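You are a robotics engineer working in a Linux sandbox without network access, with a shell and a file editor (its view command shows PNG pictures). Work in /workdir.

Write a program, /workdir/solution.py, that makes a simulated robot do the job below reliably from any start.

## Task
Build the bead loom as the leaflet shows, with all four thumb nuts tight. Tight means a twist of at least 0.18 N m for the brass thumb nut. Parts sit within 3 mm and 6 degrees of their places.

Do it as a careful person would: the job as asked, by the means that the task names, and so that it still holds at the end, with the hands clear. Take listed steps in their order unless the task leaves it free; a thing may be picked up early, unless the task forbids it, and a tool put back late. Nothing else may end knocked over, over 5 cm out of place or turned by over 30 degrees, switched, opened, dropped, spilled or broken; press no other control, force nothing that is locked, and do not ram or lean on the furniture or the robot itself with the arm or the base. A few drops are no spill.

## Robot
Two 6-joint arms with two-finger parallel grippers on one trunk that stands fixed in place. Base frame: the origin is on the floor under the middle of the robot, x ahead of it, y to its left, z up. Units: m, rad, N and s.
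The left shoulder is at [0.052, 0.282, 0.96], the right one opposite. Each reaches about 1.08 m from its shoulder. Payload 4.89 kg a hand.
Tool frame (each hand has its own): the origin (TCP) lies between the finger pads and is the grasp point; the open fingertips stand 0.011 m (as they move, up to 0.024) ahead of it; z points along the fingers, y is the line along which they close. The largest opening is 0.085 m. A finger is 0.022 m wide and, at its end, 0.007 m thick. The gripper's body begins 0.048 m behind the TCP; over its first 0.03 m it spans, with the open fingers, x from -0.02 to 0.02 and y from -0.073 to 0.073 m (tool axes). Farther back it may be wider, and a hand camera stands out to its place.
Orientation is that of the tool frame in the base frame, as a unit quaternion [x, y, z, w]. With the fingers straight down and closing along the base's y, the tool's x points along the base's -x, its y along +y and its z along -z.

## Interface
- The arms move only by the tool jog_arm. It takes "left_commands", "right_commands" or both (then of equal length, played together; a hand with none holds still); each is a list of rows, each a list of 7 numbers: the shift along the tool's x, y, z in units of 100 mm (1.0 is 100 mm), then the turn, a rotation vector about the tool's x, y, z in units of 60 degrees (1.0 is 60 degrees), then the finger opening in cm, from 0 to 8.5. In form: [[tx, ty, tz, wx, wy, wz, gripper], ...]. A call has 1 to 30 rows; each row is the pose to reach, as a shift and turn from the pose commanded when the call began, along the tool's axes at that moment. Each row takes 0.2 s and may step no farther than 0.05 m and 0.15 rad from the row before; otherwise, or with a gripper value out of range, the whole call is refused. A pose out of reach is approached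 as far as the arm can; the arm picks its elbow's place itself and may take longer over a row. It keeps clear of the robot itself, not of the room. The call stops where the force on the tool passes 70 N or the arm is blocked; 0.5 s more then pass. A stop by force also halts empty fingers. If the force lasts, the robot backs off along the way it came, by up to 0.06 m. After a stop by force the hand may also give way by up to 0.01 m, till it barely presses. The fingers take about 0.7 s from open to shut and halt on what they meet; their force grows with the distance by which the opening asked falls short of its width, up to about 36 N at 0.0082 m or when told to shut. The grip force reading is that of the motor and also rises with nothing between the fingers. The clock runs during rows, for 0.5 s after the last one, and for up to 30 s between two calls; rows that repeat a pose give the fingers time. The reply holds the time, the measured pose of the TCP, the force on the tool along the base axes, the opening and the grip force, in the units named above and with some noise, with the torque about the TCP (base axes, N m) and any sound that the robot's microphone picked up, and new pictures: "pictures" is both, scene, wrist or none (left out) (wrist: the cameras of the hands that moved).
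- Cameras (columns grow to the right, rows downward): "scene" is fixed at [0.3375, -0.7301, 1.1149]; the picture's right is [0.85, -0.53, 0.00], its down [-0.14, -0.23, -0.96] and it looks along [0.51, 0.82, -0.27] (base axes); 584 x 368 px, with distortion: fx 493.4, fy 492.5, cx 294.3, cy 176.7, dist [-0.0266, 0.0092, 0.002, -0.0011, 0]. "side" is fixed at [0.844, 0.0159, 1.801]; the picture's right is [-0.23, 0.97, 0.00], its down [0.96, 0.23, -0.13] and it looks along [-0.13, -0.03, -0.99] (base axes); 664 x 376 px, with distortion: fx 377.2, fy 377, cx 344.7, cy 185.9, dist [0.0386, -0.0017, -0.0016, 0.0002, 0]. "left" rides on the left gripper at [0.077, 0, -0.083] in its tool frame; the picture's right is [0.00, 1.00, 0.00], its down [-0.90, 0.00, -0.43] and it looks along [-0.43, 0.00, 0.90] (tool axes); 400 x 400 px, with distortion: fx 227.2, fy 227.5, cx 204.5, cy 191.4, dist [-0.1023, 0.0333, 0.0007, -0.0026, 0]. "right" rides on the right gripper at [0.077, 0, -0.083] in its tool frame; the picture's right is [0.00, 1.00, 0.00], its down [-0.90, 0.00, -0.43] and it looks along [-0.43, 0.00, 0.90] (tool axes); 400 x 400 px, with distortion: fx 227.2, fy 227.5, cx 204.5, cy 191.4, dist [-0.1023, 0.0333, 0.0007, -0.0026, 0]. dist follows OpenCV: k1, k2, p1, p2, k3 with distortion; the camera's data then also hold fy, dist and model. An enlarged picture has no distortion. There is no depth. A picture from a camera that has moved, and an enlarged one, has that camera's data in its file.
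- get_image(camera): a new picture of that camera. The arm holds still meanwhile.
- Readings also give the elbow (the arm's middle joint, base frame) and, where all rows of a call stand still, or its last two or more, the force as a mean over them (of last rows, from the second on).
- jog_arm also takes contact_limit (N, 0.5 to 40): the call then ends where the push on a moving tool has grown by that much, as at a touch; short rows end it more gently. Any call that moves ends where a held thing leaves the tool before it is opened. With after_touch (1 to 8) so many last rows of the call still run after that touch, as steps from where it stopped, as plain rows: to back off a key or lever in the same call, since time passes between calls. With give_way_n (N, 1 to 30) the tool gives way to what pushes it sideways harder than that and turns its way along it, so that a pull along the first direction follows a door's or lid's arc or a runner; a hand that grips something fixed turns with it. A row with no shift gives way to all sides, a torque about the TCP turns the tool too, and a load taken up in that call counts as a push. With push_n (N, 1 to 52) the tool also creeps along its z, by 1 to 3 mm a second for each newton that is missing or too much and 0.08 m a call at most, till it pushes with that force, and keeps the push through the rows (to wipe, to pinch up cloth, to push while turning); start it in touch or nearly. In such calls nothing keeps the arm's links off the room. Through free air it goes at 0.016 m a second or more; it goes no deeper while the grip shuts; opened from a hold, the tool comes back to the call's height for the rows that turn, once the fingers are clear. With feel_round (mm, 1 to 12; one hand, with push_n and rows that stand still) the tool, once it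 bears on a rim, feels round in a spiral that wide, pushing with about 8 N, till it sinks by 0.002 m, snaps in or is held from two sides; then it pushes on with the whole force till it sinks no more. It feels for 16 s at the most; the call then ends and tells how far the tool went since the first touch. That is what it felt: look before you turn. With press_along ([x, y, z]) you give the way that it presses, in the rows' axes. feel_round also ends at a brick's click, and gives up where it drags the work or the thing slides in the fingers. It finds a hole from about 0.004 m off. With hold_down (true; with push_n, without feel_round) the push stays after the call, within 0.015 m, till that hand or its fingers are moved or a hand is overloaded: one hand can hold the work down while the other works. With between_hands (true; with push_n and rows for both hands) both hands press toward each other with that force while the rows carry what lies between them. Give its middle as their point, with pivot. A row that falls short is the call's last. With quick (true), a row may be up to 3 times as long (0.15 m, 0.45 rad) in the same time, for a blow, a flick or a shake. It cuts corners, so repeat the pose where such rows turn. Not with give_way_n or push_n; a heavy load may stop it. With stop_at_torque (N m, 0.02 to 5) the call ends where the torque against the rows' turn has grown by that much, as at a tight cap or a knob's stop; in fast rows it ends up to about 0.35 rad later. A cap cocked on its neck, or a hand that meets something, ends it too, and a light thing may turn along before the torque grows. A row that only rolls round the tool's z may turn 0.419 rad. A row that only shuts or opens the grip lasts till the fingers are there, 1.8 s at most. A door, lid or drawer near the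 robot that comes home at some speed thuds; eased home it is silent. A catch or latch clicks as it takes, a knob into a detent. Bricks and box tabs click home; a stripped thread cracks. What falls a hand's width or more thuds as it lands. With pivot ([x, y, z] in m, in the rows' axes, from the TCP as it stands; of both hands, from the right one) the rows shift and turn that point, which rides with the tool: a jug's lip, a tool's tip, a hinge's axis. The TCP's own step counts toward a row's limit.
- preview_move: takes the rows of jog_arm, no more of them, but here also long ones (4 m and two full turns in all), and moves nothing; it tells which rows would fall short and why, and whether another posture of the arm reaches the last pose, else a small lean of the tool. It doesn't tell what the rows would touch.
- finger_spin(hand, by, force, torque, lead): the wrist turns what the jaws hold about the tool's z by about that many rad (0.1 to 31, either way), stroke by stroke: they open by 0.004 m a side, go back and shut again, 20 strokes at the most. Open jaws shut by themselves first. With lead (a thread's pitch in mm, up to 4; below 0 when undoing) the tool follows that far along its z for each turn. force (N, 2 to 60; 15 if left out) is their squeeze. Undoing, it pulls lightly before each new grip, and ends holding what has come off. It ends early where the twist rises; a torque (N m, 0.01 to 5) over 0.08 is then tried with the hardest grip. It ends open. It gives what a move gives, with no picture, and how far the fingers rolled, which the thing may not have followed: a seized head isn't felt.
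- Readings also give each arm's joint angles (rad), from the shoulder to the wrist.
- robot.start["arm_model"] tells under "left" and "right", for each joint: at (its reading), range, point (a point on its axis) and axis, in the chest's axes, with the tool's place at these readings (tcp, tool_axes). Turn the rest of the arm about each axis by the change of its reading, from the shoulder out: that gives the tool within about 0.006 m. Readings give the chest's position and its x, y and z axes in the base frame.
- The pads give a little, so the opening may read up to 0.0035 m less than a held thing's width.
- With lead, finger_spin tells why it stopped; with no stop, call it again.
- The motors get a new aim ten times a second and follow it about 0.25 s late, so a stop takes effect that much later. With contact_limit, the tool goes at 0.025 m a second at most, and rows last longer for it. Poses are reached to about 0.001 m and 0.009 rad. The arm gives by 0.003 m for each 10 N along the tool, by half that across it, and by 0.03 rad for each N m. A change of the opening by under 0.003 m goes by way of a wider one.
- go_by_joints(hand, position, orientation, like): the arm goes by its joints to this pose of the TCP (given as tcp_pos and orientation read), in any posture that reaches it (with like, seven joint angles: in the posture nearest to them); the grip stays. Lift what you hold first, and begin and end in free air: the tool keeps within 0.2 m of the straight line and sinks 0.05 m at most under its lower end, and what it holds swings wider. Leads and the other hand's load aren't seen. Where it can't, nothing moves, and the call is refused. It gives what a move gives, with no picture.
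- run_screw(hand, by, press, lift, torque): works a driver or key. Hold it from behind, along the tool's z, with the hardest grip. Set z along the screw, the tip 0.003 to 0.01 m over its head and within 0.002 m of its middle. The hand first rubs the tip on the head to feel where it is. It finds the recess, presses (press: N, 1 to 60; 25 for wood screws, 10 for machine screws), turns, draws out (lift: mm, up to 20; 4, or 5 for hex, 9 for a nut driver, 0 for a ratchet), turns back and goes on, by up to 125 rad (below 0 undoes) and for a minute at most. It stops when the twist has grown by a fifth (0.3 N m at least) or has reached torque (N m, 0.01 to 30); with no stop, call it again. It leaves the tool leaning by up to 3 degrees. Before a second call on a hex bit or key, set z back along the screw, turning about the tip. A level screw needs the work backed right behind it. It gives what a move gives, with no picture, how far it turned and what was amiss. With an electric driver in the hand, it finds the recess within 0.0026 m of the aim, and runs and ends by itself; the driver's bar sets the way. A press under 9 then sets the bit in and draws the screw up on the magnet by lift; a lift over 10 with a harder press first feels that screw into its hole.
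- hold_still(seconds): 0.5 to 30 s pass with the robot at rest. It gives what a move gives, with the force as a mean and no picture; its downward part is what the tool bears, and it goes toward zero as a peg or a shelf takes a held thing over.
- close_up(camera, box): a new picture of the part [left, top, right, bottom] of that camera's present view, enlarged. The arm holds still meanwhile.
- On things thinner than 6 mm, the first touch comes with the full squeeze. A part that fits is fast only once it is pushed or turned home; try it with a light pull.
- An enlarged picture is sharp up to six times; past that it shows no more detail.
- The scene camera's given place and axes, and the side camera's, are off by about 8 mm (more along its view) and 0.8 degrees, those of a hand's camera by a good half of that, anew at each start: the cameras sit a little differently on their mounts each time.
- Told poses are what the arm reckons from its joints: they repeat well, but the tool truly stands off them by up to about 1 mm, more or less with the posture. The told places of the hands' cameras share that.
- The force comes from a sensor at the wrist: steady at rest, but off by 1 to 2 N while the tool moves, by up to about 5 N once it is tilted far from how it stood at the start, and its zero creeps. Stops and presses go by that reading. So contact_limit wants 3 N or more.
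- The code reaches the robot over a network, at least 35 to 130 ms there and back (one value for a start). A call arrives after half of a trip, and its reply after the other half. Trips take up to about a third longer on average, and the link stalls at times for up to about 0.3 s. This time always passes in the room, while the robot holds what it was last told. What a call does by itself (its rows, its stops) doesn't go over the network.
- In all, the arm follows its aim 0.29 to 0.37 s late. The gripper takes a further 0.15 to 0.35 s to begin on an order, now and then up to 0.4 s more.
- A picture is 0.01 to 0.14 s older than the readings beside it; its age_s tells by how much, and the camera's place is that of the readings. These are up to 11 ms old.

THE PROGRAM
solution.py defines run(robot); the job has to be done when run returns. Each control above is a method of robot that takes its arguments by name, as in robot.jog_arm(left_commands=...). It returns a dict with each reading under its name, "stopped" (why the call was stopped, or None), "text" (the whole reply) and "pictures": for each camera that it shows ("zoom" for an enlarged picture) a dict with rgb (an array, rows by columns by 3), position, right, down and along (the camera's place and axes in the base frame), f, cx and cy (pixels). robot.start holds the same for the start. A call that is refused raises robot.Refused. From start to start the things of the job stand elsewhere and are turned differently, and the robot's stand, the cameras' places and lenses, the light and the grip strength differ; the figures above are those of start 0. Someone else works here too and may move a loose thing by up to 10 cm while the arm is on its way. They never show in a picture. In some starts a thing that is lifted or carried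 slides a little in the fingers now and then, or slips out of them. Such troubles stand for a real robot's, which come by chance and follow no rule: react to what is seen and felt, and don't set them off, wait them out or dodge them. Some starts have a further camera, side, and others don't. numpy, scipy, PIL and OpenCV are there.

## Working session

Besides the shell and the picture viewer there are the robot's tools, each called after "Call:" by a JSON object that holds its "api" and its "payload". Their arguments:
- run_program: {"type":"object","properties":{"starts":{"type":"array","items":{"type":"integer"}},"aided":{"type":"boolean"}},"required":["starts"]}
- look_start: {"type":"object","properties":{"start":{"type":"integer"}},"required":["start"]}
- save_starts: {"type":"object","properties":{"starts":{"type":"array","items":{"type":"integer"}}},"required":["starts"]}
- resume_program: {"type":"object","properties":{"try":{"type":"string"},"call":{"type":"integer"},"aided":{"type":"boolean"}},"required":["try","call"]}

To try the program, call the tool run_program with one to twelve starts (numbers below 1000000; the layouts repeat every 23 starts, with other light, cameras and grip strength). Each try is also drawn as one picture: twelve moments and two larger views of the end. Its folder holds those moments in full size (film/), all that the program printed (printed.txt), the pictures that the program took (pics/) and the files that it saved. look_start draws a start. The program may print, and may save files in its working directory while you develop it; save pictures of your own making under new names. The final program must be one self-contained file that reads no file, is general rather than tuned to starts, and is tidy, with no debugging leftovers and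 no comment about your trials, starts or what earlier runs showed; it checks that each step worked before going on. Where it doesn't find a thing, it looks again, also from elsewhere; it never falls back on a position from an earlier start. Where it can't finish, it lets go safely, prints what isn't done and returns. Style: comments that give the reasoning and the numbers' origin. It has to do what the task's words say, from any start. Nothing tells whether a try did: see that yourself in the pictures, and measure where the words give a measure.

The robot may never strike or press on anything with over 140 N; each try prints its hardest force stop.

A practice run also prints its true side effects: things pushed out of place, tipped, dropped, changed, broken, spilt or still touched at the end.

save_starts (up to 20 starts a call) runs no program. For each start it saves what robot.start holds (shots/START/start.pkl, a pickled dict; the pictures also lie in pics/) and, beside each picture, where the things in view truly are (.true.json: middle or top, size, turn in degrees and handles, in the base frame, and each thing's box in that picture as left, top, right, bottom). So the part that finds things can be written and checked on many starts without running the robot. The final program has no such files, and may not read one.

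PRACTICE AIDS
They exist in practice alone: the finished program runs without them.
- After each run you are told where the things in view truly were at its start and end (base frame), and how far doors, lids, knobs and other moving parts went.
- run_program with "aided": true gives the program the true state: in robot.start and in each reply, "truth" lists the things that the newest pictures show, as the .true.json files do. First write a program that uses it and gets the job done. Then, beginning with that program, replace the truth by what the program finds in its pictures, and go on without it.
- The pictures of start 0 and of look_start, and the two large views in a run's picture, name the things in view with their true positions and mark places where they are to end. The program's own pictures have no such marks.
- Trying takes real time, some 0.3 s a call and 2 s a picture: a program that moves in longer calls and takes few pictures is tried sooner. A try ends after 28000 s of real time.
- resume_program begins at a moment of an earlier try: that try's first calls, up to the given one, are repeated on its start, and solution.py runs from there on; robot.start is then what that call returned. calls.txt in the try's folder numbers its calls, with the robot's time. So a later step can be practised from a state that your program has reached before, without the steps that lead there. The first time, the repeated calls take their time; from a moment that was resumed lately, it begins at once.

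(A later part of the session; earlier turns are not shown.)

```bash
cd /workdir; cat src/a_geometry.py src/b_parts.py
```

```text
import copy
import itertools
from collections import Counter, namedtuple
from functools import cached_property, lru_cache

import cv2
import numpy as np
from scipy.ndimage import map_coordinates
from scipy.optimize import linprog
from scipy.spatial import cKDTree
from scipy.spatial.transform import Rotation

MM = 1e-3
X, Y, Z = np.eye(3)


# ---------------------------------------------------------------- rigid poses
def turn(vector):
    return Rotation.from_rotvec(vector).as_matrix()


def turn_vector(matrix):
    return Rotation.from_matrix(matrix[:3, :3]).as_rotvec()


def pose(position=(0, 0, 0), axes=np.eye(3)):
    result = np.eye(4)
    result[:3, :3], result[:3, 3] = axes, position
    return result


def shift(x=0.0, y=0.0, z=0.0):
    return pose((x, y, z))


def at_height(frame, z):
    return shift(z=z - frame[2, 3]) @ frame


def spin(axis, angle):
    return pose(axes=turn(np.asarray(axis) * angle))


def inverse(frame):
    return pose(-frame[:3, :3].T @ frame[:3, 3], frame[:3, :3].T)


def apply(frame, points):
    return np.asarray(points) @ frame[:3, :3].T + frame[:3, 3]


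def unit(vector):
    return vector / np.maximum(np.linalg.norm(vector, axis=-1, keepdims=True), 1e-12)


def angle_between(a, b):
    return float(np.arccos(np.clip(unit(a) @ unit(b), -1, 1)))


def heading(vector):
    return float(np.arctan2(vector[1], vector[0]))


def turn_between(a, b):
    """The shortest turn that takes direction a to direction b."""
    return turn(unit(np.cross(a, b)) * angle_between(a, b))


def gap(frame, other):
    """Distance and angle between two poses."""
    step = inverse(frame) @ other
    return np.linalg.norm(step[:3, 3]), np.linalg.norm(turn_vector(step))


def box_distance(points, boxes):
    """Distance of each point from the nearest of some (low, high) boxes; below 0 inside."""
    outside = np.maximum(boxes[:, 0] - points[:, None], points[:, None] - boxes[:, 1])
    distance = np.linalg.norm(np.maximum(outside, 0), axis=2) + np.minimum(outside.max(axis=2), 0)
    return distance.min(axis=1)


def first_hit(starts, ends, boxes):
    """The share of each line from start to end that is free before it meets one of the boxes."""
    way = ends - starts
    way = np.where(np.abs(way) < 1e-9, 1e-9, way)[:, None]
    a, b = (boxes[:, 0] - starts[:, None]) / way, (boxes[:, 1] - starts[:, None]) / way
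    enter, leave = np.maximum(np.minimum(a, b).max(axis=2), 0), np.maximum(a, b).min(axis=2)
    return np.where(enter < leave, enter, 1).min(axis=1, initial=1)


# ---------------------------------------------------------------- part models
class Shape:
    """A part as solid boxes (for sight and clearance) and as edges (for fitting to pictures).

    It is described in mm, x along its length and z up, and kept in m.
    """

    def __init__(self, name, material, spacing):
        self.name, self.material, self.spacing = name, material, spacing
        self.solids, self.cores, self.rows, self.rods = [], [], [], []

    def steps(self, length, least=2):
        count = max(least, int(round(length / self.spacing)))
        return (np.arange(count) + 0.5) / count

    def edge(self, a, b, normal, other_normal):
        a, b = np.array(a, float), np.array(b, float)
        for t in self.steps(np.linalg.norm(b - a)):
            self.rows.append([(a + t * (b - a)) * MM, unit(b - a), normal, other_normal])

    def circle(self, centre, axis, radius, hole=False):
        first = unit(np.cross(axis, Y))
        second = np.cross(axis, first)
        for angle in 2 * np.pi * self.steps(2 * np.pi * radius, least=12):
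            out = np.cos(angle) * first + np.sin(angle) * second
            self.rows.append([(centre + radius * out) * MM, np.cross(axis, out), axis, axis if hole else out])

    def solid(self, low, high):
        self.solids.append(np.array([low, high]) * MM)
        self.cores.append((np.array([low, high]) + [[0.8], [-0.8]]) * MM)

    def outline(self, low, high, bottom=True):
        for along, first, second in ((0, 1, 2), (1, 0, 2), (2, 0, 1)):
            for i, j in itertools.product((0, 1), repeat=2):
                if second == 2 and j == 0 and not bottom:
                    continue
                a, b = np.array(low, float), np.array(high, float)
                a[first] = b[first] = (low, high)[i][first]
                a[second] = b[second] = (low, high)[j][second]
                self.edge(a, b, (2 * i - 1) * np.eye(3)[first], (2 * j - 1) * np.eye(3)[second])

    def block(self, low, high, bottom=True):
        self.solid(low, high)
        self.outline(low, high, bottom)

    def rod(self, centre, axis, radius, length):
        centre, half = np.array(centre, float), axis * length / 2
        across = (1 - np.abs(axis)) * radius
        self.solids.append(np.array([centre - half - across, centre + half + across]) * MM)
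        self.cores.append(np.array([centre - 0.97 * half - 0.7 * across, centre + 0.97 * half + 0.7 * across]) * MM)
        for t in self.steps(length):
            self.rods.append([(centre + (2 * t - 1) * half) * MM, axis, radius * MM * np.ones(3)])

    def add(self, other, frame, edges=True):
        """Take in another shape, placed with its axes along ours."""
        self.solids += list(np.sort(apply(frame, other.solids), axis=1))
        self.cores += list(np.sort(apply(frame, other.cores), axis=1))
        if edges:
            self.rows += [[apply(frame, row[0]), *row[1:] @ frame[:3, :3].T] for row in other.rows]
            self.rods += [[apply(frame, centre), frame[:3, :3] @ axis, radius] for centre, axis, radius in other.rods]

    def finish(self):
        self.solids, self.cores = np.array(self.solids), np.array(self.cores)
        self.rows, self.rods = np.array(self.rows, float), np.array(self.rods, float).reshape(-1, 3, 3)
        self.low, self.high = self.solids[:, 0].min(axis=0), self.solids[:, 1].max(axis=0)
        self.corners = np.array(list(itertools.product(*zip(self.low, self.high))))
        return self

    @cached_property
    def skin(self):
        """Points on the surface, at most 6 mm apart."""
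        faces = []
        for low, high in self.solids:
            ticks = [np.linspace(a, b, int(np.ceil((b - a) / (6 * MM))) + 1) for a, b in zip(low, high)]
            grid = np.stack(np.meshgrid(*ticks), axis=-1).reshape(-1, 3)
            faces.append(grid[((grid == low) | (grid == high)).any(axis=1)])
        return np.concatenate(faces)

    def edges_from(self, eye):
        """Points, tangents and outward normals of the edges that face an eye, in the part's frame.

        The normal is zero for an edge that is not on the outline.
        """
        points, tangents, first, second = self.rows.transpose(1, 0, 2)
        sight = unit(eye - points)
        a, b = (first * sight).sum(axis=1), (second * sight).sum(axis=1)
        rim = (np.minimum(a, b) < 0.03)[:, None]
        outward = unit(np.cross(tangents, sight)) * rim
        outward *= np.sign((outward * (first + second)).sum(axis=1))[:, None]
        found = [np.stack([points, tangents, outward])[:, np.maximum(a, b) > 0.08]]
        if len(self.rods):
            centres, axes, radii = self.rods.transpose(1, 0, 2)
            sight = eye - centres
            sight -= axes * (sight * axes).sum(axis=1, keepdims=True)
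            sine = np.minimum(radii / np.linalg.norm(sight, axis=1, keepdims=True), 1)
            for sign in (1, -1):
                out = unit(sight) * sine + sign * np.cross(axes, unit(sight)) * np.sqrt(1 - sine ** 2)
                found.append(np.stack([centres + radii * out, axes, out])[:, sine[:, 0] < 0.5])
        return np.concatenate(found, axis=1)


# All sizes are in mm, measured in enlarged pictures of the kit and in the leaflet's plan view.
STUDS = [(x, y) for y in (-40, 40) for x in (-50, 50)]
PLATE, STUD_TOP, SIDE_HEIGHT, RAIL_HEIGHT, NUT_HEIGHT = 17, 83.2, 50, 9, 14
ROLLER_NOTCH, COIL_NOTCH = (112, 30), (80, 10)  # distance from the middle, depth
PIN_RADIUS = 4


def make_board():
    shape = Shape("board", "felt", 12)
    shape.solid((-165, -360, -10), (165, 360, 0))
    for sign in (-1, 1):  # the felt's border within the wooden frame
        shape.edge((157 * sign, -351.7, -0.7), (157 * sign, 351.7, -0.7), Z, Z)
        shape.edge((-157, 351.7 * sign, -0.7), (157, 351.7 * sign, -0.7), Z, Z)
    return shape.finish()


def make_border():
    """The board's wooden frame, with some mm to spare."""
    shape = Shape("border", "wood", 12)
    for sign in (-1, 1):
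        shape.solid((161 * sign - 6, -362, -10), (161 * sign + 6, 362, 1))
        shape.solid((-167, 356 * sign - 6, -10), (167, 356 * sign + 6, 1))
    return shape.finish()


def make_racks():
    """What is fixed on the board: battens for the rails, pegs for the sides and cradles for the bars."""
    shape = Shape("racks", "wood", 6)
    for sign in (-1, 1):
        shape.solid((90 * sign - 4, -261, 0), (90 * sign + 4, -169, 7.5))
        for y in (190, 245):
            shape.solid((50 * sign - 3, y - 3, 0), (50 * sign + 3, y + 3, 6))
        for x, y in itertools.product((-60, 75), (-306, 309)):
            shape.solid((x + 40 * sign - 4, y - 10, 0), (x + 40 * sign + 4, y + 10, 17))
    return shape.finish()


def make_slab(name, low, high, material=None):
    shape = Shape(name, material, 6)
    shape.solid(low, high)
    return shape.finish()


@lru_cache(maxsize=None)
def make_margin(shape):
    """The room that the fingers need beside the middle of a part."""
    half = (min(shape.high[0] / MM + 8, 40), shape.high[1] / MM + 24, shape.high[2] / MM + 16)
    return make_slab("margin", np.negative(half), half)


def make_base():
    shape = Shape("base", "wood", 6)
    shape.block((-139.2, -56.4, 3), (139.2, 56.4, PLATE - 1.2))  # to the middle of its rounded edges
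    for sign in (-1, 1):
        shape.block((60 * sign - 3.4, -25.6, PLATE), (60 * sign + 3.4, 25.6, PLATE + 6), bottom=False)
    for x, y in STUDS:
        shape.rod((x, y, (PLATE + STUD_TOP - 1.5) / 2), Z, 2.9, STUD_TOP - 1.5 - PLATE)
        shape.circle(np.array([x, y, STUD_TOP]), Z, 1.8, hole=True)
    return shape.finish()


def make_dish():
    shape = Shape("dish", "teal", 5)
    shape.outline((-55, -28, -9), (55, 28, 9))
    shape.solid((-55, -28, -9), (55, 28, -6))
    for sign in (-1, 1):
        shape.solid((-55, 26.75 * sign - 1.25, -9), (55, 26.75 * sign + 1.25, 9))
        shape.solid((53.75 * sign - 1.25, -28, -9), (53.75 * sign + 1.25, 28, 9))
        shape.edge((-52.5, 25.5 * sign, 9), (52.5, 25.5 * sign, 9), Z, Z)
        shape.edge((52.5 * sign, -25.5, 9), (52.5 * sign, 25.5, 9), Z, Z)
    return shape.finish()


def make_side():
    shape = Shape("side", "dark", 5)
    top = SIDE_HEIGHT / 2
    half = [(0, top)]
    for middle, depth in (COIL_NOTCH, ROLLER_NOTCH):
        half += [(middle - 6.2, top), (middle - 5, top - 1.2), (middle - 5, top - depth),
                 (middle + 5, top - depth), (middle + 5, top - 1.2), (middle + 6.2, top)]
    half += [(130, top), (130, -top)]
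    profile = np.array([(-x, z) for x, z in half[:0:-1]] + half[1:], float)
    corners = np.insert(profile, 1, 0, axis=1)
    ways = unit(np.roll(corners, -1, axis=0) - corners)
    normals = np.cross(ways, Y)
    for i, corner in enumerate(corners):
        following = corners[(i + 1) % len(corners)]
        if np.linalg.norm(following - corner) > 4:
            for sign in (-1, 1):
                shape.edge(corner + 8 * sign * Y, following + 8 * sign * Y, normals[i], sign * Y)
        if ways[i] @ normals[i - 1] < 0:
            shape.edge(corner - 8 * Y, corner + 8 * Y, normals[i - 1], normals[i])
    for sign in (-1, 1):
        for a, b, depth in ((0, 75, 0), (75, 85, COIL_NOTCH[1]), (85, 107, 0), (107, 117, ROLLER_NOTCH[1]),
                            (117, 130, 0)):
            shape.solid((min(a * sign, b * sign), -8, -top), (max(a * sign, b * sign), 8, top - depth))
        for face in (-1, 1):
            shape.circle(np.array([50 * sign, 0, face * top]), face * Z, 3.5, hole=True)
    return shape.finish()


def make_rail():
    shape = Shape("rail", "wood", 5)
    shape.block((-130, -8, -RAIL_HEIGHT / 2), (130, 8, RAIL_HEIGHT / 2))
    for sign, face in itertools.product((-1, 1), repeat=2):
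        shape.circle(np.array([50 * sign, 0, face * RAIL_HEIGHT / 2]), face * Z, 3.5, hole=True)
    return shape.finish()


def make_bar(name, material, radius):
    shape = Shape(name, material, 3)
    shape.rod((0, 0, 0), X, radius, 59.4)
    for sign in (-1, 1):
        shape.rod((39.5 * sign, 0, 0), X, PIN_RADIUS, 19.6)
        shape.circle(29.7 * sign * X, sign * X, radius)
        shape.circle(48.8 * sign * X, sign * X, PIN_RADIUS)  # where the chamfer begins
    return shape.finish()


def make_nut():
    shape = Shape("nut", "brass", 3)
    shape.rod((0, 0, 2), Z, 12.8, 10)  # the knurled wheel
    shape.rod((0, 0, -5), Z, 7, 4)  # the boss under it
    shape.circle(6.6 * Z, Z, 12.5)
    shape.circle(-2.6 * Z, -Z, 12.5)
    shape.circle(-7 * Z, -Z, 7)
    for face in (-1, 1):
        shape.circle(face * NUT_HEIGHT / 2 * Z, face * Z, 3.4, hole=True)
    return shape.finish()


BOARD, BASE, DISH, SIDE, RAIL, NUT = make_board(), make_base(), make_dish(), make_side(), make_rail(), make_nut()
ROLLER, COIL = make_bar("roller", "wood", 10.8), make_bar("coil bar", "steel", 6.1)
BORDER, RACKS = make_border(), make_racks()
TABLE = make_slab("table", (-210, -575, -60), (500, 575, -10), "table")
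LOOM_ROOM = make_slab("loom's room", (-133, -51, PLATE + 1), (133, 51, 110))
LEAFLET = make_slab("leaflet", (0, -300, 0), (60, 300, 400))


# Where a part belongs on the base, and how far above that it can first touch the loom on its way in.
Place = namedtuple("Place", "shape frame entry")


def make_places():
    """The places in the leaflet's order: dish, sides, rollers, coil bars, cap rails, nuts."""
    top, across = PLATE + SIDE_HEIGHT, spin(Z, np.pi / 2)

    def place(shape, x, y, z, entry):
        return Place(shape, shift(x * MM, y * MM, z * MM) @ (across if shape in (ROLLER, COIL) else np.eye(4)), entry * MM)

    places = [place(DISH, 0, 0, PLATE + 9, 7)]
    places += [place(SIDE, 0, y, PLATE + SIDE_HEIGHT / 2, STUD_TOP - PLATE) for y in (-40, 40)]
    for shape, (x, depth) in ((ROLLER, ROLLER_NOTCH), (COIL, COIL_NOTCH)):
        entry = depth - PIN_RADIUS + shape.high[2] / MM
        places += [place(shape, x * sign, 0, top - depth + PIN_RADIUS, entry) for sign in (-1, 1)]
    places += [place(RAIL, 0, y, top + RAIL_HEIGHT / 2, STUD_TOP - top) for y in (-40, 40)]
    top += RAIL_HEIGHT
    return places + [place(NUT, x, y, top + NUT_HEIGHT / 2, STUD_TOP - top) for x, y in STUDS]


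PLACES = make_places()


@lru_cache(maxsize=None)
def make_loom(filled):
    """The base with the parts in these places. The dish and the bars have play, so they lend it no edges."""
    loom = Shape("loom", "wood", 6)
    loom.add(BASE, np.eye(4))
    for shape, frame, _ in (PLACES[index] for index in filled):
        loom.add(shape, frame, edges=shape not in (DISH, ROLLER, COIL))
    return loom.finish()


def fingertip(opening):
    """How far the fingertips stand ahead of the TCP: they swing on 57 mm links, 11 to 24 mm."""
    return 11 * MM + 53 * MM * (np.sqrt(1 - (opening / (114.3 * MM) - 0.087) ** 2) - 0.755)


def make_pads(opening):
    """The light grey flanks of the two finger pads, which the hand camera always has before it."""
    shape = Shape("pads", "black", 2)
    gap, tip = opening / 2 / MM, fingertip(opening) / MM
    for sign in (-1, 1):
        inner, outer = sign * (gap + 1.4), sign * (gap + 6.6)
        shape.edge((11, inner, tip - 37), (11, inner, tip - 3), X, -sign * Y)
        shape.edge((11, outer, tip - 37), (11, outer, tip - 14), X, sign * Y)
        shape.edge((11, inner + sign, tip - 37.5), (11, outer - sign, tip - 37.5), X, -Z)
        shape.solid((-11, min(inner, outer), tip - 37.5), (10, max(inner, outer), tip))
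    return shape.finish()


@lru_cache(maxsize=None)
def make_hand(millimetres):
    """The gripper at this opening, with its camera, as boxes that enclose it in the tool frame."""
    shape = Shape("hand", "black", 6)
    gap, tip = millimetres / 2, fingertip(millimetres * MM) / MM
    shape.solid((-38, -45, -200), (38, 45, -70))
    shape.solid((-20, -73, -110), (20, 73, -56))
    shape.solids.append(np.array([(55, -25, -112), (100, 25, -70)]) * MM)  # the camera hides nothing from itself
    for x, inner, outer, back, front in ((11, gap, gap + 7, tip - 38, tip),  # pad
                                         (9, gap, gap + 11, tip - 38, tip - 3),  # its backing, which tapers
                                         (9, gap, gap + 14, tip - 38, tip - 9),
                                         (14, gap + 2, gap + 22, tip - 70, tip - 36),  # finger
                                         (20, gap + 8, min(gap + 45, 73), -70, tip - 54)):  # knuckle
        shape.solid((-x, inner, back), (x, outer, front))
        shape.solid((-x, -outer, back), (x, -inner, front))
    return shape.finish()
```

```bash
cd /workdir; cat src/c_vision.py; cat dev/dry.py
```

```text
# ---------------------------------------------------------------- pictures
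# Mean and spread of each material's colour, measured against the felt in the same picture, which
# cancels exposure and colour cast: redness ln(R/G), yellowness -ln(B/G) - 1.3 redness, ln brightness.
MATERIALS = {
    "felt": ((0.0, 0.0, -0.1), (0.06, 0.05, 0.4)),
    "teal": ((-0.5, 0.9, 0.0), (0.25, 0.35, 0.5)),
    "brass": ((0.36, 0.52, 0.3), (0.09, 0.14, 0.55)),
    "dark": ((0.35, -0.1, -0.35), (0.1, 0.055, 0.55)),
    "wood": ((0.36, 0.06, 0.5), (0.035, 0.03, 0.27)),
    "table": ((0.295, 0.105, 0.4), (0.025, 0.03, 0.4)),
    "steel": ((0.16, 0.02, 0.4), (0.04, 0.04, 0.35)),
    "black": ((0.17, 0.03, -1.2), (0.07, 0.07, 0.4)),
}


class Thing:
    """A shape at a pose; `support` is the share of its visible edges that the last fit found in the pictures."""

    def __init__(self, shape, frame, support=0.0):
        self.shape, self.frame, self.support = shape, frame, support

    @property
    def position(self):
        return self.frame[:3, 3]

    @property
    def summit(self):
        return apply(self.frame, self.shape.corners)[:, 2].max()

    def distance(self, points):
        return box_distance(apply(inverse(self.frame), points), self.shape.solids)

    def hit(self, starts, ends):
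        back = inverse(self.frame)
        return first_hit(apply(back, starts), apply(back, ends), self.shape.solids)

    def top(self, points):
        """Height of the thing's top at each point of a plan; 0 beside it."""
        feet = points * [1, 1, 0]
        return 1 - self.hit(feet + Z, feet)

    def overlap(self, others):
        """The greatest share of its surface that lies in or on one of the others."""
        skin = apply(self.frame, self.shape.skin)
        return max((other.distance(skin) < MM).mean() for other in others)

    def room(self, obstacles, enough=0.02):
        """The least distance to any of the obstacles, up to `enough`; below 0 where they overlap."""
        least = enough
        for other in obstacles:
            frame, low, high = inverse(other.frame) @ self.frame, other.shape.low - least, other.shape.high + least
            corners = apply(frame, self.shape.corners)
            if (corners.min(axis=0) > high).any() or (corners.max(axis=0) < low).any():
                continue
            points = apply(frame, self.shape.skin)
            near = ((points > low) & (points < high)).all(axis=1)
            if near.any():
                least = min(least, box_distance(points[near], other.shape.solids).min())
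            if least < 0:
                break
        return least


class Camera:
    """What is learnt of a camera: the correction of its told pose, and the colour that felt has in it."""

    def __init__(self):
        self.frame, self.felt = np.eye(4), None

    def learn_felt(self, views):
        blueness = np.concatenate([view.blueness for view in views])
        colours = np.concatenate([view.colours for view in views])
        self.felt = np.median(colours[blueness > np.percentile(blueness, 95) - 0.12], axis=0)


class View:
    def __init__(self, picture, camera=None, hands=()):
        self.rgb = np.ascontiguousarray(picture["rgb"])
        self.image = self.rgb.astype(np.float32)
        axes = np.column_stack([picture[k] for k in ("right", "down", "along")])
        self.told = pose(picture["position"], Rotation.from_matrix(axes).as_matrix())
        self.focal = np.array([picture["f"], picture.get("fy", picture["f"])], float)
        self.centre = np.array([picture["cx"], picture["cy"]], float)
        self.dist = np.array(picture.get("dist", np.zeros(5)), float)
        self.size = np.array(self.rgb.shape[1::-1])
        self.camera, self.hands = camera or Camera(), list(hands)

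    @property
    def frame(self):
        return self.told @ self.camera.frame

    @property
    def eye(self):
        return self.frame[:3, 3]

    @cached_property
    def colours(self):
        red, green, blue = np.log(cv2.GaussianBlur(self.image, (0, 0), 0.8) + 4).transpose(2, 0, 1)
        return np.stack([red - green, green - blue - 1.3 * (red - green), (red + green + blue) / 3], axis=-1)

    @cached_property
    def blueness(self):
        """About 0.5 higher on felt than on wood, and 0.2 higher than on grey, teal or the arms' light blue."""
        return -self.colours[..., 0] - self.colours[..., 1]

    @cached_property
    def materials(self):
        """For each material, how likely each pixel is to show it."""
        colours = self.colours - self.camera.felt
        felt = np.abs(colours[..., :2]).sum(axis=2) < 0.1
        if felt.mean() > 0.01:
            colours[..., 2] -= np.median(colours[felt, 2])
        odds = {name: np.exp(-0.5 * (((colours - np.float32(mean)) / np.float32(spread)) ** 2).sum(axis=2))
                / np.float32(np.prod(spread) ** 0.5) for name, (mean, spread) in MATERIALS.items()}
        total = sum(odds.values()) + 0.02
        return {name: value / total for name, value in odds.items()}

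    def project(self, points):
        local = apply(inverse(self.frame), points)
        depth = np.maximum(local[..., 2], 1e-3)
        x, y = np.clip(local[..., 0] / depth, -3, 3), np.clip(local[..., 1] / depth, -3, 3)
        k1, k2, p1, p2, k3 = self.dist
        r2 = x * x + y * y
        radial = 1 + r2 * (k1 + r2 * (k2 + r2 * k3))
        bent = np.stack([x * radial + 2 * p1 * x * y + p2 * (r2 + 2 * x * x),
                         y * radial + p1 * (r2 + 2 * y * y) + 2 * p2 * x * y], axis=-1)
        return bent * self.focal + self.centre

    def sample(self, image, pixels):
        return cv2.remap(image, pixels.astype(np.float32), None, cv2.INTER_LINEAR)

    def shows(self, points, things):
        """Whether points lie in the picture and are hidden by none of the things."""
        pixels = self.project(points)
        seen = ((pixels > 3) & (pixels < self.size - 4)).all(axis=1)
        for thing in things:
            if seen.any():
                back = inverse(thing.frame)
                seen[seen] = first_hit(apply(back, points[seen]), apply(back, self.eye), thing.shape.cores) == 1
        return seen

    def uncovered(self, things):
        """A picture that is 0 on the hands and on these things and 1 elsewhere."""
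        mask = np.ones(self.rgb.shape[:2], np.float32)
        for thing in (*self.hands, *things):
            for box in thing.shape.solids:
                corners = apply(thing.frame, list(itertools.product(*box.T)))
                if apply(inverse(self.frame), corners)[:, 2].min() > 0:
                    cv2.fillConvexPoly(mask, cv2.convexHull(np.int32(np.round(self.project(corners)))), 0)
        return mask

    def surprise(self, material, things):
        """For each pixel, how far away the nearest of the things is (0 for none), and by how much
        a material is likelier there than that thing's own."""
        columns, rows = np.meshgrid(*(np.arange(0.5, size, 2) for size in self.size))
        flat = (np.stack([columns, rows], axis=-1).reshape(-1, 1, 2) - self.centre) / self.focal
        rays = unit(np.insert(cv2.undistortPoints(flat, np.eye(3), self.dist)[:, 0], 2, 1, axis=1))
        depths = np.array([thing.hit(self.eye[None], apply(self.frame, rays)) for thing in things])
        depths = depths.reshape(-1, *rows.shape).repeat(2, axis=1).repeat(2, axis=2)
        sought, depth = self.materials[material], np.float32(depths.min(axis=0))
        expected = np.choose(depths.argmin(axis=0), [self.materials.get(t.shape.material, sought) for t in things])
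        return depth * (depth < 1) * self.uncovered([]), sought - expected


class Edges:
    """The visible edge points of a thing in one view, and the picture's edges within `reach` across each of them."""

    def __init__(self, view, thing, blockers, reach):
        self.view, self.thing = view, thing
        self.reach = max(reach * view.focal[0] / np.linalg.norm(view.eye - thing.position), 1.5)  # in pixels
        edges = thing.shape.edges_from(apply(inverse(thing.frame), view.eye))
        self.points, tangents, outward = edges[:, view.shows(apply(thing.frame, edges[0]), blockers)]
        self.lengthwise = np.abs(tangents[:, 0]) > 0.99
        if len(self.points):
            probes = self.points + MM * np.array([0 * tangents, tangents, outward])
            self.pixels, ahead, beside = view.project(apply(thing.frame, probes))
            along = unit(ahead - self.pixels)
            self.across = along[:, ::-1] * [-1, 1]
            self.scan(along, np.sign(((beside - self.pixels) * self.across).sum(axis=1)))

    def scan(self, along, outside):
        """Find, every half pixel across the model's edges, whether there is an edge, how clear, and just where."""
        view, material = self.view, self.thing.shape.material
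        offsets = np.arange(-np.ceil(self.reach) - 1.5, np.ceil(self.reach) + 1.6, 0.5)
        line = self.pixels[:, None] + offsets[:, None] * self.across[:, None]
        profile = np.mean([view.sample(view.image, line + t * along[:, None]) for t in (-1.2, 0, 1.2)], axis=0)
        light = (profile / 255) ** 1.8  # the lens blurs light, not the gamma-coded grey values
        size = np.linalg.norm(light[:, 3:] - light[:, :-3], axis=2)
        left, middle, right = size[:, :-2], size[:, 1:-1], size[:, 2:]
        # Shadows and wood grain change the brightness alone, so a change of hue counts for more.
        ratio = np.log(profile[:, 4:-1] + 12) - np.log(profile[:, 1:-4] + 12)
        shade = ratio.mean(axis=2, keepdims=True)
        self.strength = np.sqrt(shade[..., 0] ** 2 + 4 * ((ratio - shade) ** 2).sum(axis=2))
        self.strength *= (middle >= left) & (middle > right)
        self.appeal = np.sqrt(np.minimum(self.strength, 0.6))
        if material in ("teal", "brass", "steel"):  # where the part's own colour ends, or else the felt begins
            share = view.sample(-view.materials["felt"] if material == "steel" else view.materials[material], line)
            self.appeal *= 1 + 3 * np.maximum((share[:, :-5] - share[:, 5:]) * outside[:, None], 0)
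        self.offsets = (offsets[5:] + offsets[:-5]) / 2
        self.exact = self.offsets + 0.25 * np.clip((left - right) / np.minimum(left - 2 * middle + right, -1e-9), -1, 1)

    def motion(self):
        """How far the points have moved across their edges since the scan, in pixels, and the derivatives
        of that by six motions of the thing and six of the camera."""
        view, world = self.view, apply(self.thing.frame, self.points)
        probes = view.project(world + 1e-4 * np.array([0 * X, X, Y, Z])[:, None])
        slope = ((probes[1:] - probes[0]) * self.across).sum(axis=2).T / 1e-4
        local = -slope @ view.frame[:3, :3]
        derivatives = np.hstack([slope, np.cross(world - self.thing.position, slope),
                                 local, np.cross(apply(inverse(view.frame), world), local)])
        return ((probes[0] - self.pixels) * self.across).sum(axis=1), derivatives

    def votes(self, motions):
        """For each of many motions of the thing, how well its edges then lie on the picture's."""
        nearness = np.exp(-0.5 * ((self.offsets[:, None] - self.offsets) / max(0.7, self.reach / 10)) ** 2)
        table = np.pad(np.float32((self.appeal[:, None] * nearness).max(axis=2)), ((0, 0), (1, 1)))
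        columns = np.rint(2 * (self.motion()[1][:, :6] @ motions.T - self.offsets[0]) + 1).astype(int)
        return np.take_along_axis(table, np.clip(columns, 0, table.shape[1] - 1), axis=1).sum(axis=0)

    @cached_property
    def matches(self):
        """Offset and strength of the likeliest edge for each point."""
        best = (self.appeal * np.exp(-0.5 * (self.offsets / (0.8 * self.reach)) ** 2)).argmax(axis=1)
        return self.exact[np.arange(len(best)), best], self.strength[np.arange(len(best)), best]


SAMPLES = np.random.default_rng(0).uniform(-1, 1, (1500, 6)) * np.linspace(0, 1, 1500)[:, None] ** 0.2


def fit(thing, views, freedom, reaches, others=(), pads=None):
    """Move a thing until its model edges lie on the pictures' edges.

    `freedom` is the spread allowed about the starting pose: three shifts and three turns, along the base axes
    or as a 6 x 6 matrix whose columns are the free motions. Parts have many parallel edges close together,
    so a vote among motions up to the first of the `reaches` (mm) comes first; robust Gauss-Newton steps follow
    for the others. Given `pads`, a view and the finger pads in it, the views' camera is corrected too.
    """
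    def scan(reach):
        found = [Edges(view, thing, [thing, *view.hands, *others], reach * MM) for view in views]
        return [edges for edges in found if len(edges.points)]

    def move(step):
        thing.frame = pose(thing.position + step[:3], turn(step[3:6]) @ thing.frame[:3, :3])

    camera, basis = views[0].camera, np.diag([0] * 6 + [5 * MM] * 3 + [0.01] * 3) * bool(pads)
    basis[:6, :6] = freedom = np.diag(freedom) if np.ndim(freedom) == 1 else freedom
    sway = np.linalg.norm(freedom[:3], axis=0) + np.linalg.norm(freedom[3:], axis=0) * thing.shape.high[0]
    motions = SAMPLES * np.minimum(2, reaches[0] * MM / (sway + 1e-9)) @ freedom.T
    move(motions[np.argmax(sum(edges.votes(motions) for edges in scan(1.4 * reaches[0])))])
    moved = np.zeros(12)
    for reach in reaches[1:]:
        found = scan(reach) + (4 * [Edges(*pads, [], 0.7 * MM)] if pads else [])
        for _ in range(3):
            normal, gradient, hits, count = np.eye(12), -moved.copy(), np.zeros(2), np.zeros(2)
            for edges in found:
                (offsets, strength), (done, derivatives) = edges.matches, edges.motion()
                derivatives[:, :6] *= edges.thing is thing
                miss, jacobian = (offsets - done) / edges.reach, derivatives @ basis / edges.reach
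                weight = 4 * np.clip((strength - 0.04) / 0.3, 0, 1) / (1 + (miss / 0.3) ** 2) ** 2
                normal += jacobian.T @ (jacobian * weight[:, None])
                gradient += jacobian.T @ (miss * weight)
                if edges.thing is thing:
                    hits += np.bincount(edges.lengthwise, (strength > 0.08) & (np.abs(miss) < 0.67), 2)
                    count += np.bincount(edges.lengthwise, minlength=2)
            step = np.linalg.solve(normal, gradient)
            moved += step
            step = basis @ step
            move(step)
            camera.frame = camera.frame @ pose(step[6:9], turn(step[9:]))
            # Long edges match wherever the part is along its length, so the others must agree by themselves.
            overall = hits.sum() / max(count.sum(), 20)
            thing.support = min(overall, (hits[0] + 8 * overall) / (count[0] + 8))


def find_pads(view, pads):
    """Shift a hand camera's mount until the pads' flanks lie on two light stripes in its picture."""
    light = np.ascontiguousarray(view.colours[..., 2])
    points, _, _, outward = pads.shape.rows.transpose(1, 0, 2)
    pairs = apply(inverse(view.told) @ pads.frame, np.stack([points - 1.2 * MM * outward, points + MM * outward]))
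    shifts = np.array(list(itertools.product(range(-14, 15), repeat=3))) * MM
    inside, outside = (view.sample(light, view.project(apply(view.frame, row - shifts[:, None]))) for row in pairs)
    # The flank is evenly lit and about half as light again as the black rubber and plastic beside it.
    score = np.clip(inside - outside, -0.1, 0.35).mean(axis=1) - 0.5 * inside.std(axis=1)
    view.camera.frame = pose(shifts[score.argmax()])
# planning-only run over the saved layouts
from common import *
def layout(n):
    st=pickle.load(open(f'/workdir/shots/{n}/start.pkl','rb'))
    T=[t for f in glob.glob(f'/workdir/shots/{n}/**/*.true.json',recursive=True) for t in (lambda j:j if isinstance(j,list) else j.get('things',j))(json.load(open(f)))]
    b,P=truths([dict(truth=T)])
    for p in P:
        if p.shape is NUT: p.frame=pose(p.position,b.frame[:3,:3])
        if p.shape in(NUT,DISH) and p.tilt>5:
            l=apply(inverse(b.frame),p.position); out=-X if abs(l[0])-0.165>abs(l[1])-0.36 else np.sign(l[1])*Y
            p.frame=pose(p.position,tidy_axes(p.shape,turn(np.radians(p.tilt)*np.cross(Z,b.frame[:3,:3]@out))@p.frame[:3,:3]))
    return st,b,P
class Rob:
    class Refused(Exception): pass
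def brief(site,t):
    l=lambda f:apply(inverse(site.bench.frame),f[:3,3])[:2]*1000
    g=t.grip; f=g.frame
    return '%s %s'%(t.arm.name[0].upper(),t.part.shape.name[:4])+'(%d,%d)'%tuple(l(t.part.frame))+(' g%.2f'%g.cost if g.cost else '')+''.join(' lean%.2f'%angle_between(x[:3,2],-Z) if angle_between(x[:3,2],-Z)>0.02 else '' for x in(t.pick,t.drop))
class Dry(Job):
    def fetch(self,t): self.log.append(brief(self.site,t)+' sp%d/%d'%(t.arm.spare(t.pick)*1000,t.arm.spare(self.site.raised(t.drop,t.part.shape,t.grip))*1000)); return True
    def set_down(self,arm,drop): pass
    def relocate(self,t):
        self.fetch(t); f=t.drop@inverse(t.grip.frame); t.part.frame=pose(f[:3,3],tidy_axes(t.part.shape,f[:3,:3]))
        self.log[-1]+=' PARK(%d,%d)'%tuple(apply(inverse(self.site.bench.frame),f[:3,3])[:2]*1000)
    def insert(self,t,i): self.site.loose.remove(t.part); self.site.filled+=(i,)
    def start_nut(self,t,i): self.insert(t,i); self.tight.add(i)
    def stand_up(self,g,t,i):
        self.fetch(g); d=self.site.plan_drop(t,[self.site.slot(i)]); self.log[-1]+=' HANDOVER u%d '%(g.grip.frame[0,3]*1000)+('ok' if d is not None else 'aside')
        if d is not None: self.insert(t,i)
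        else:
            d=self.site.plan_drop(t,self.site.free_spots(t.part,t.pick[:3,3])); t.part.frame=d@inverse(t.grip.frame)
if __name__=='__main__':
  for n in map(int,sys.argv[1:]) if len(sys.argv)>1 else range(20):
    st,b,P=layout(n); r=Rob(); r.start=st; j=Dry(r); j.log=[]
    j.site=Site(Bench(b.frame),j.arms); j.site.base=[p for p in P if p.shape is BASE][0]; j.site.loose=[p for p in P if p.shape is not BASE]
    t0=time.time(); worst=0
    try:
        for _ in range(40):
            if len(j.tight)==4: break
            t1=time.time(); j.step(); worst=max(worst,time.time()-t1)
    except Trouble as e: j.log.append('TROUBLE '+str(e))
    print(n,b.position[:2],len(j.log),'%.0fs worst %.0f'%(time.time()-t0,worst),' | '.join(j.log),flush=True)
```

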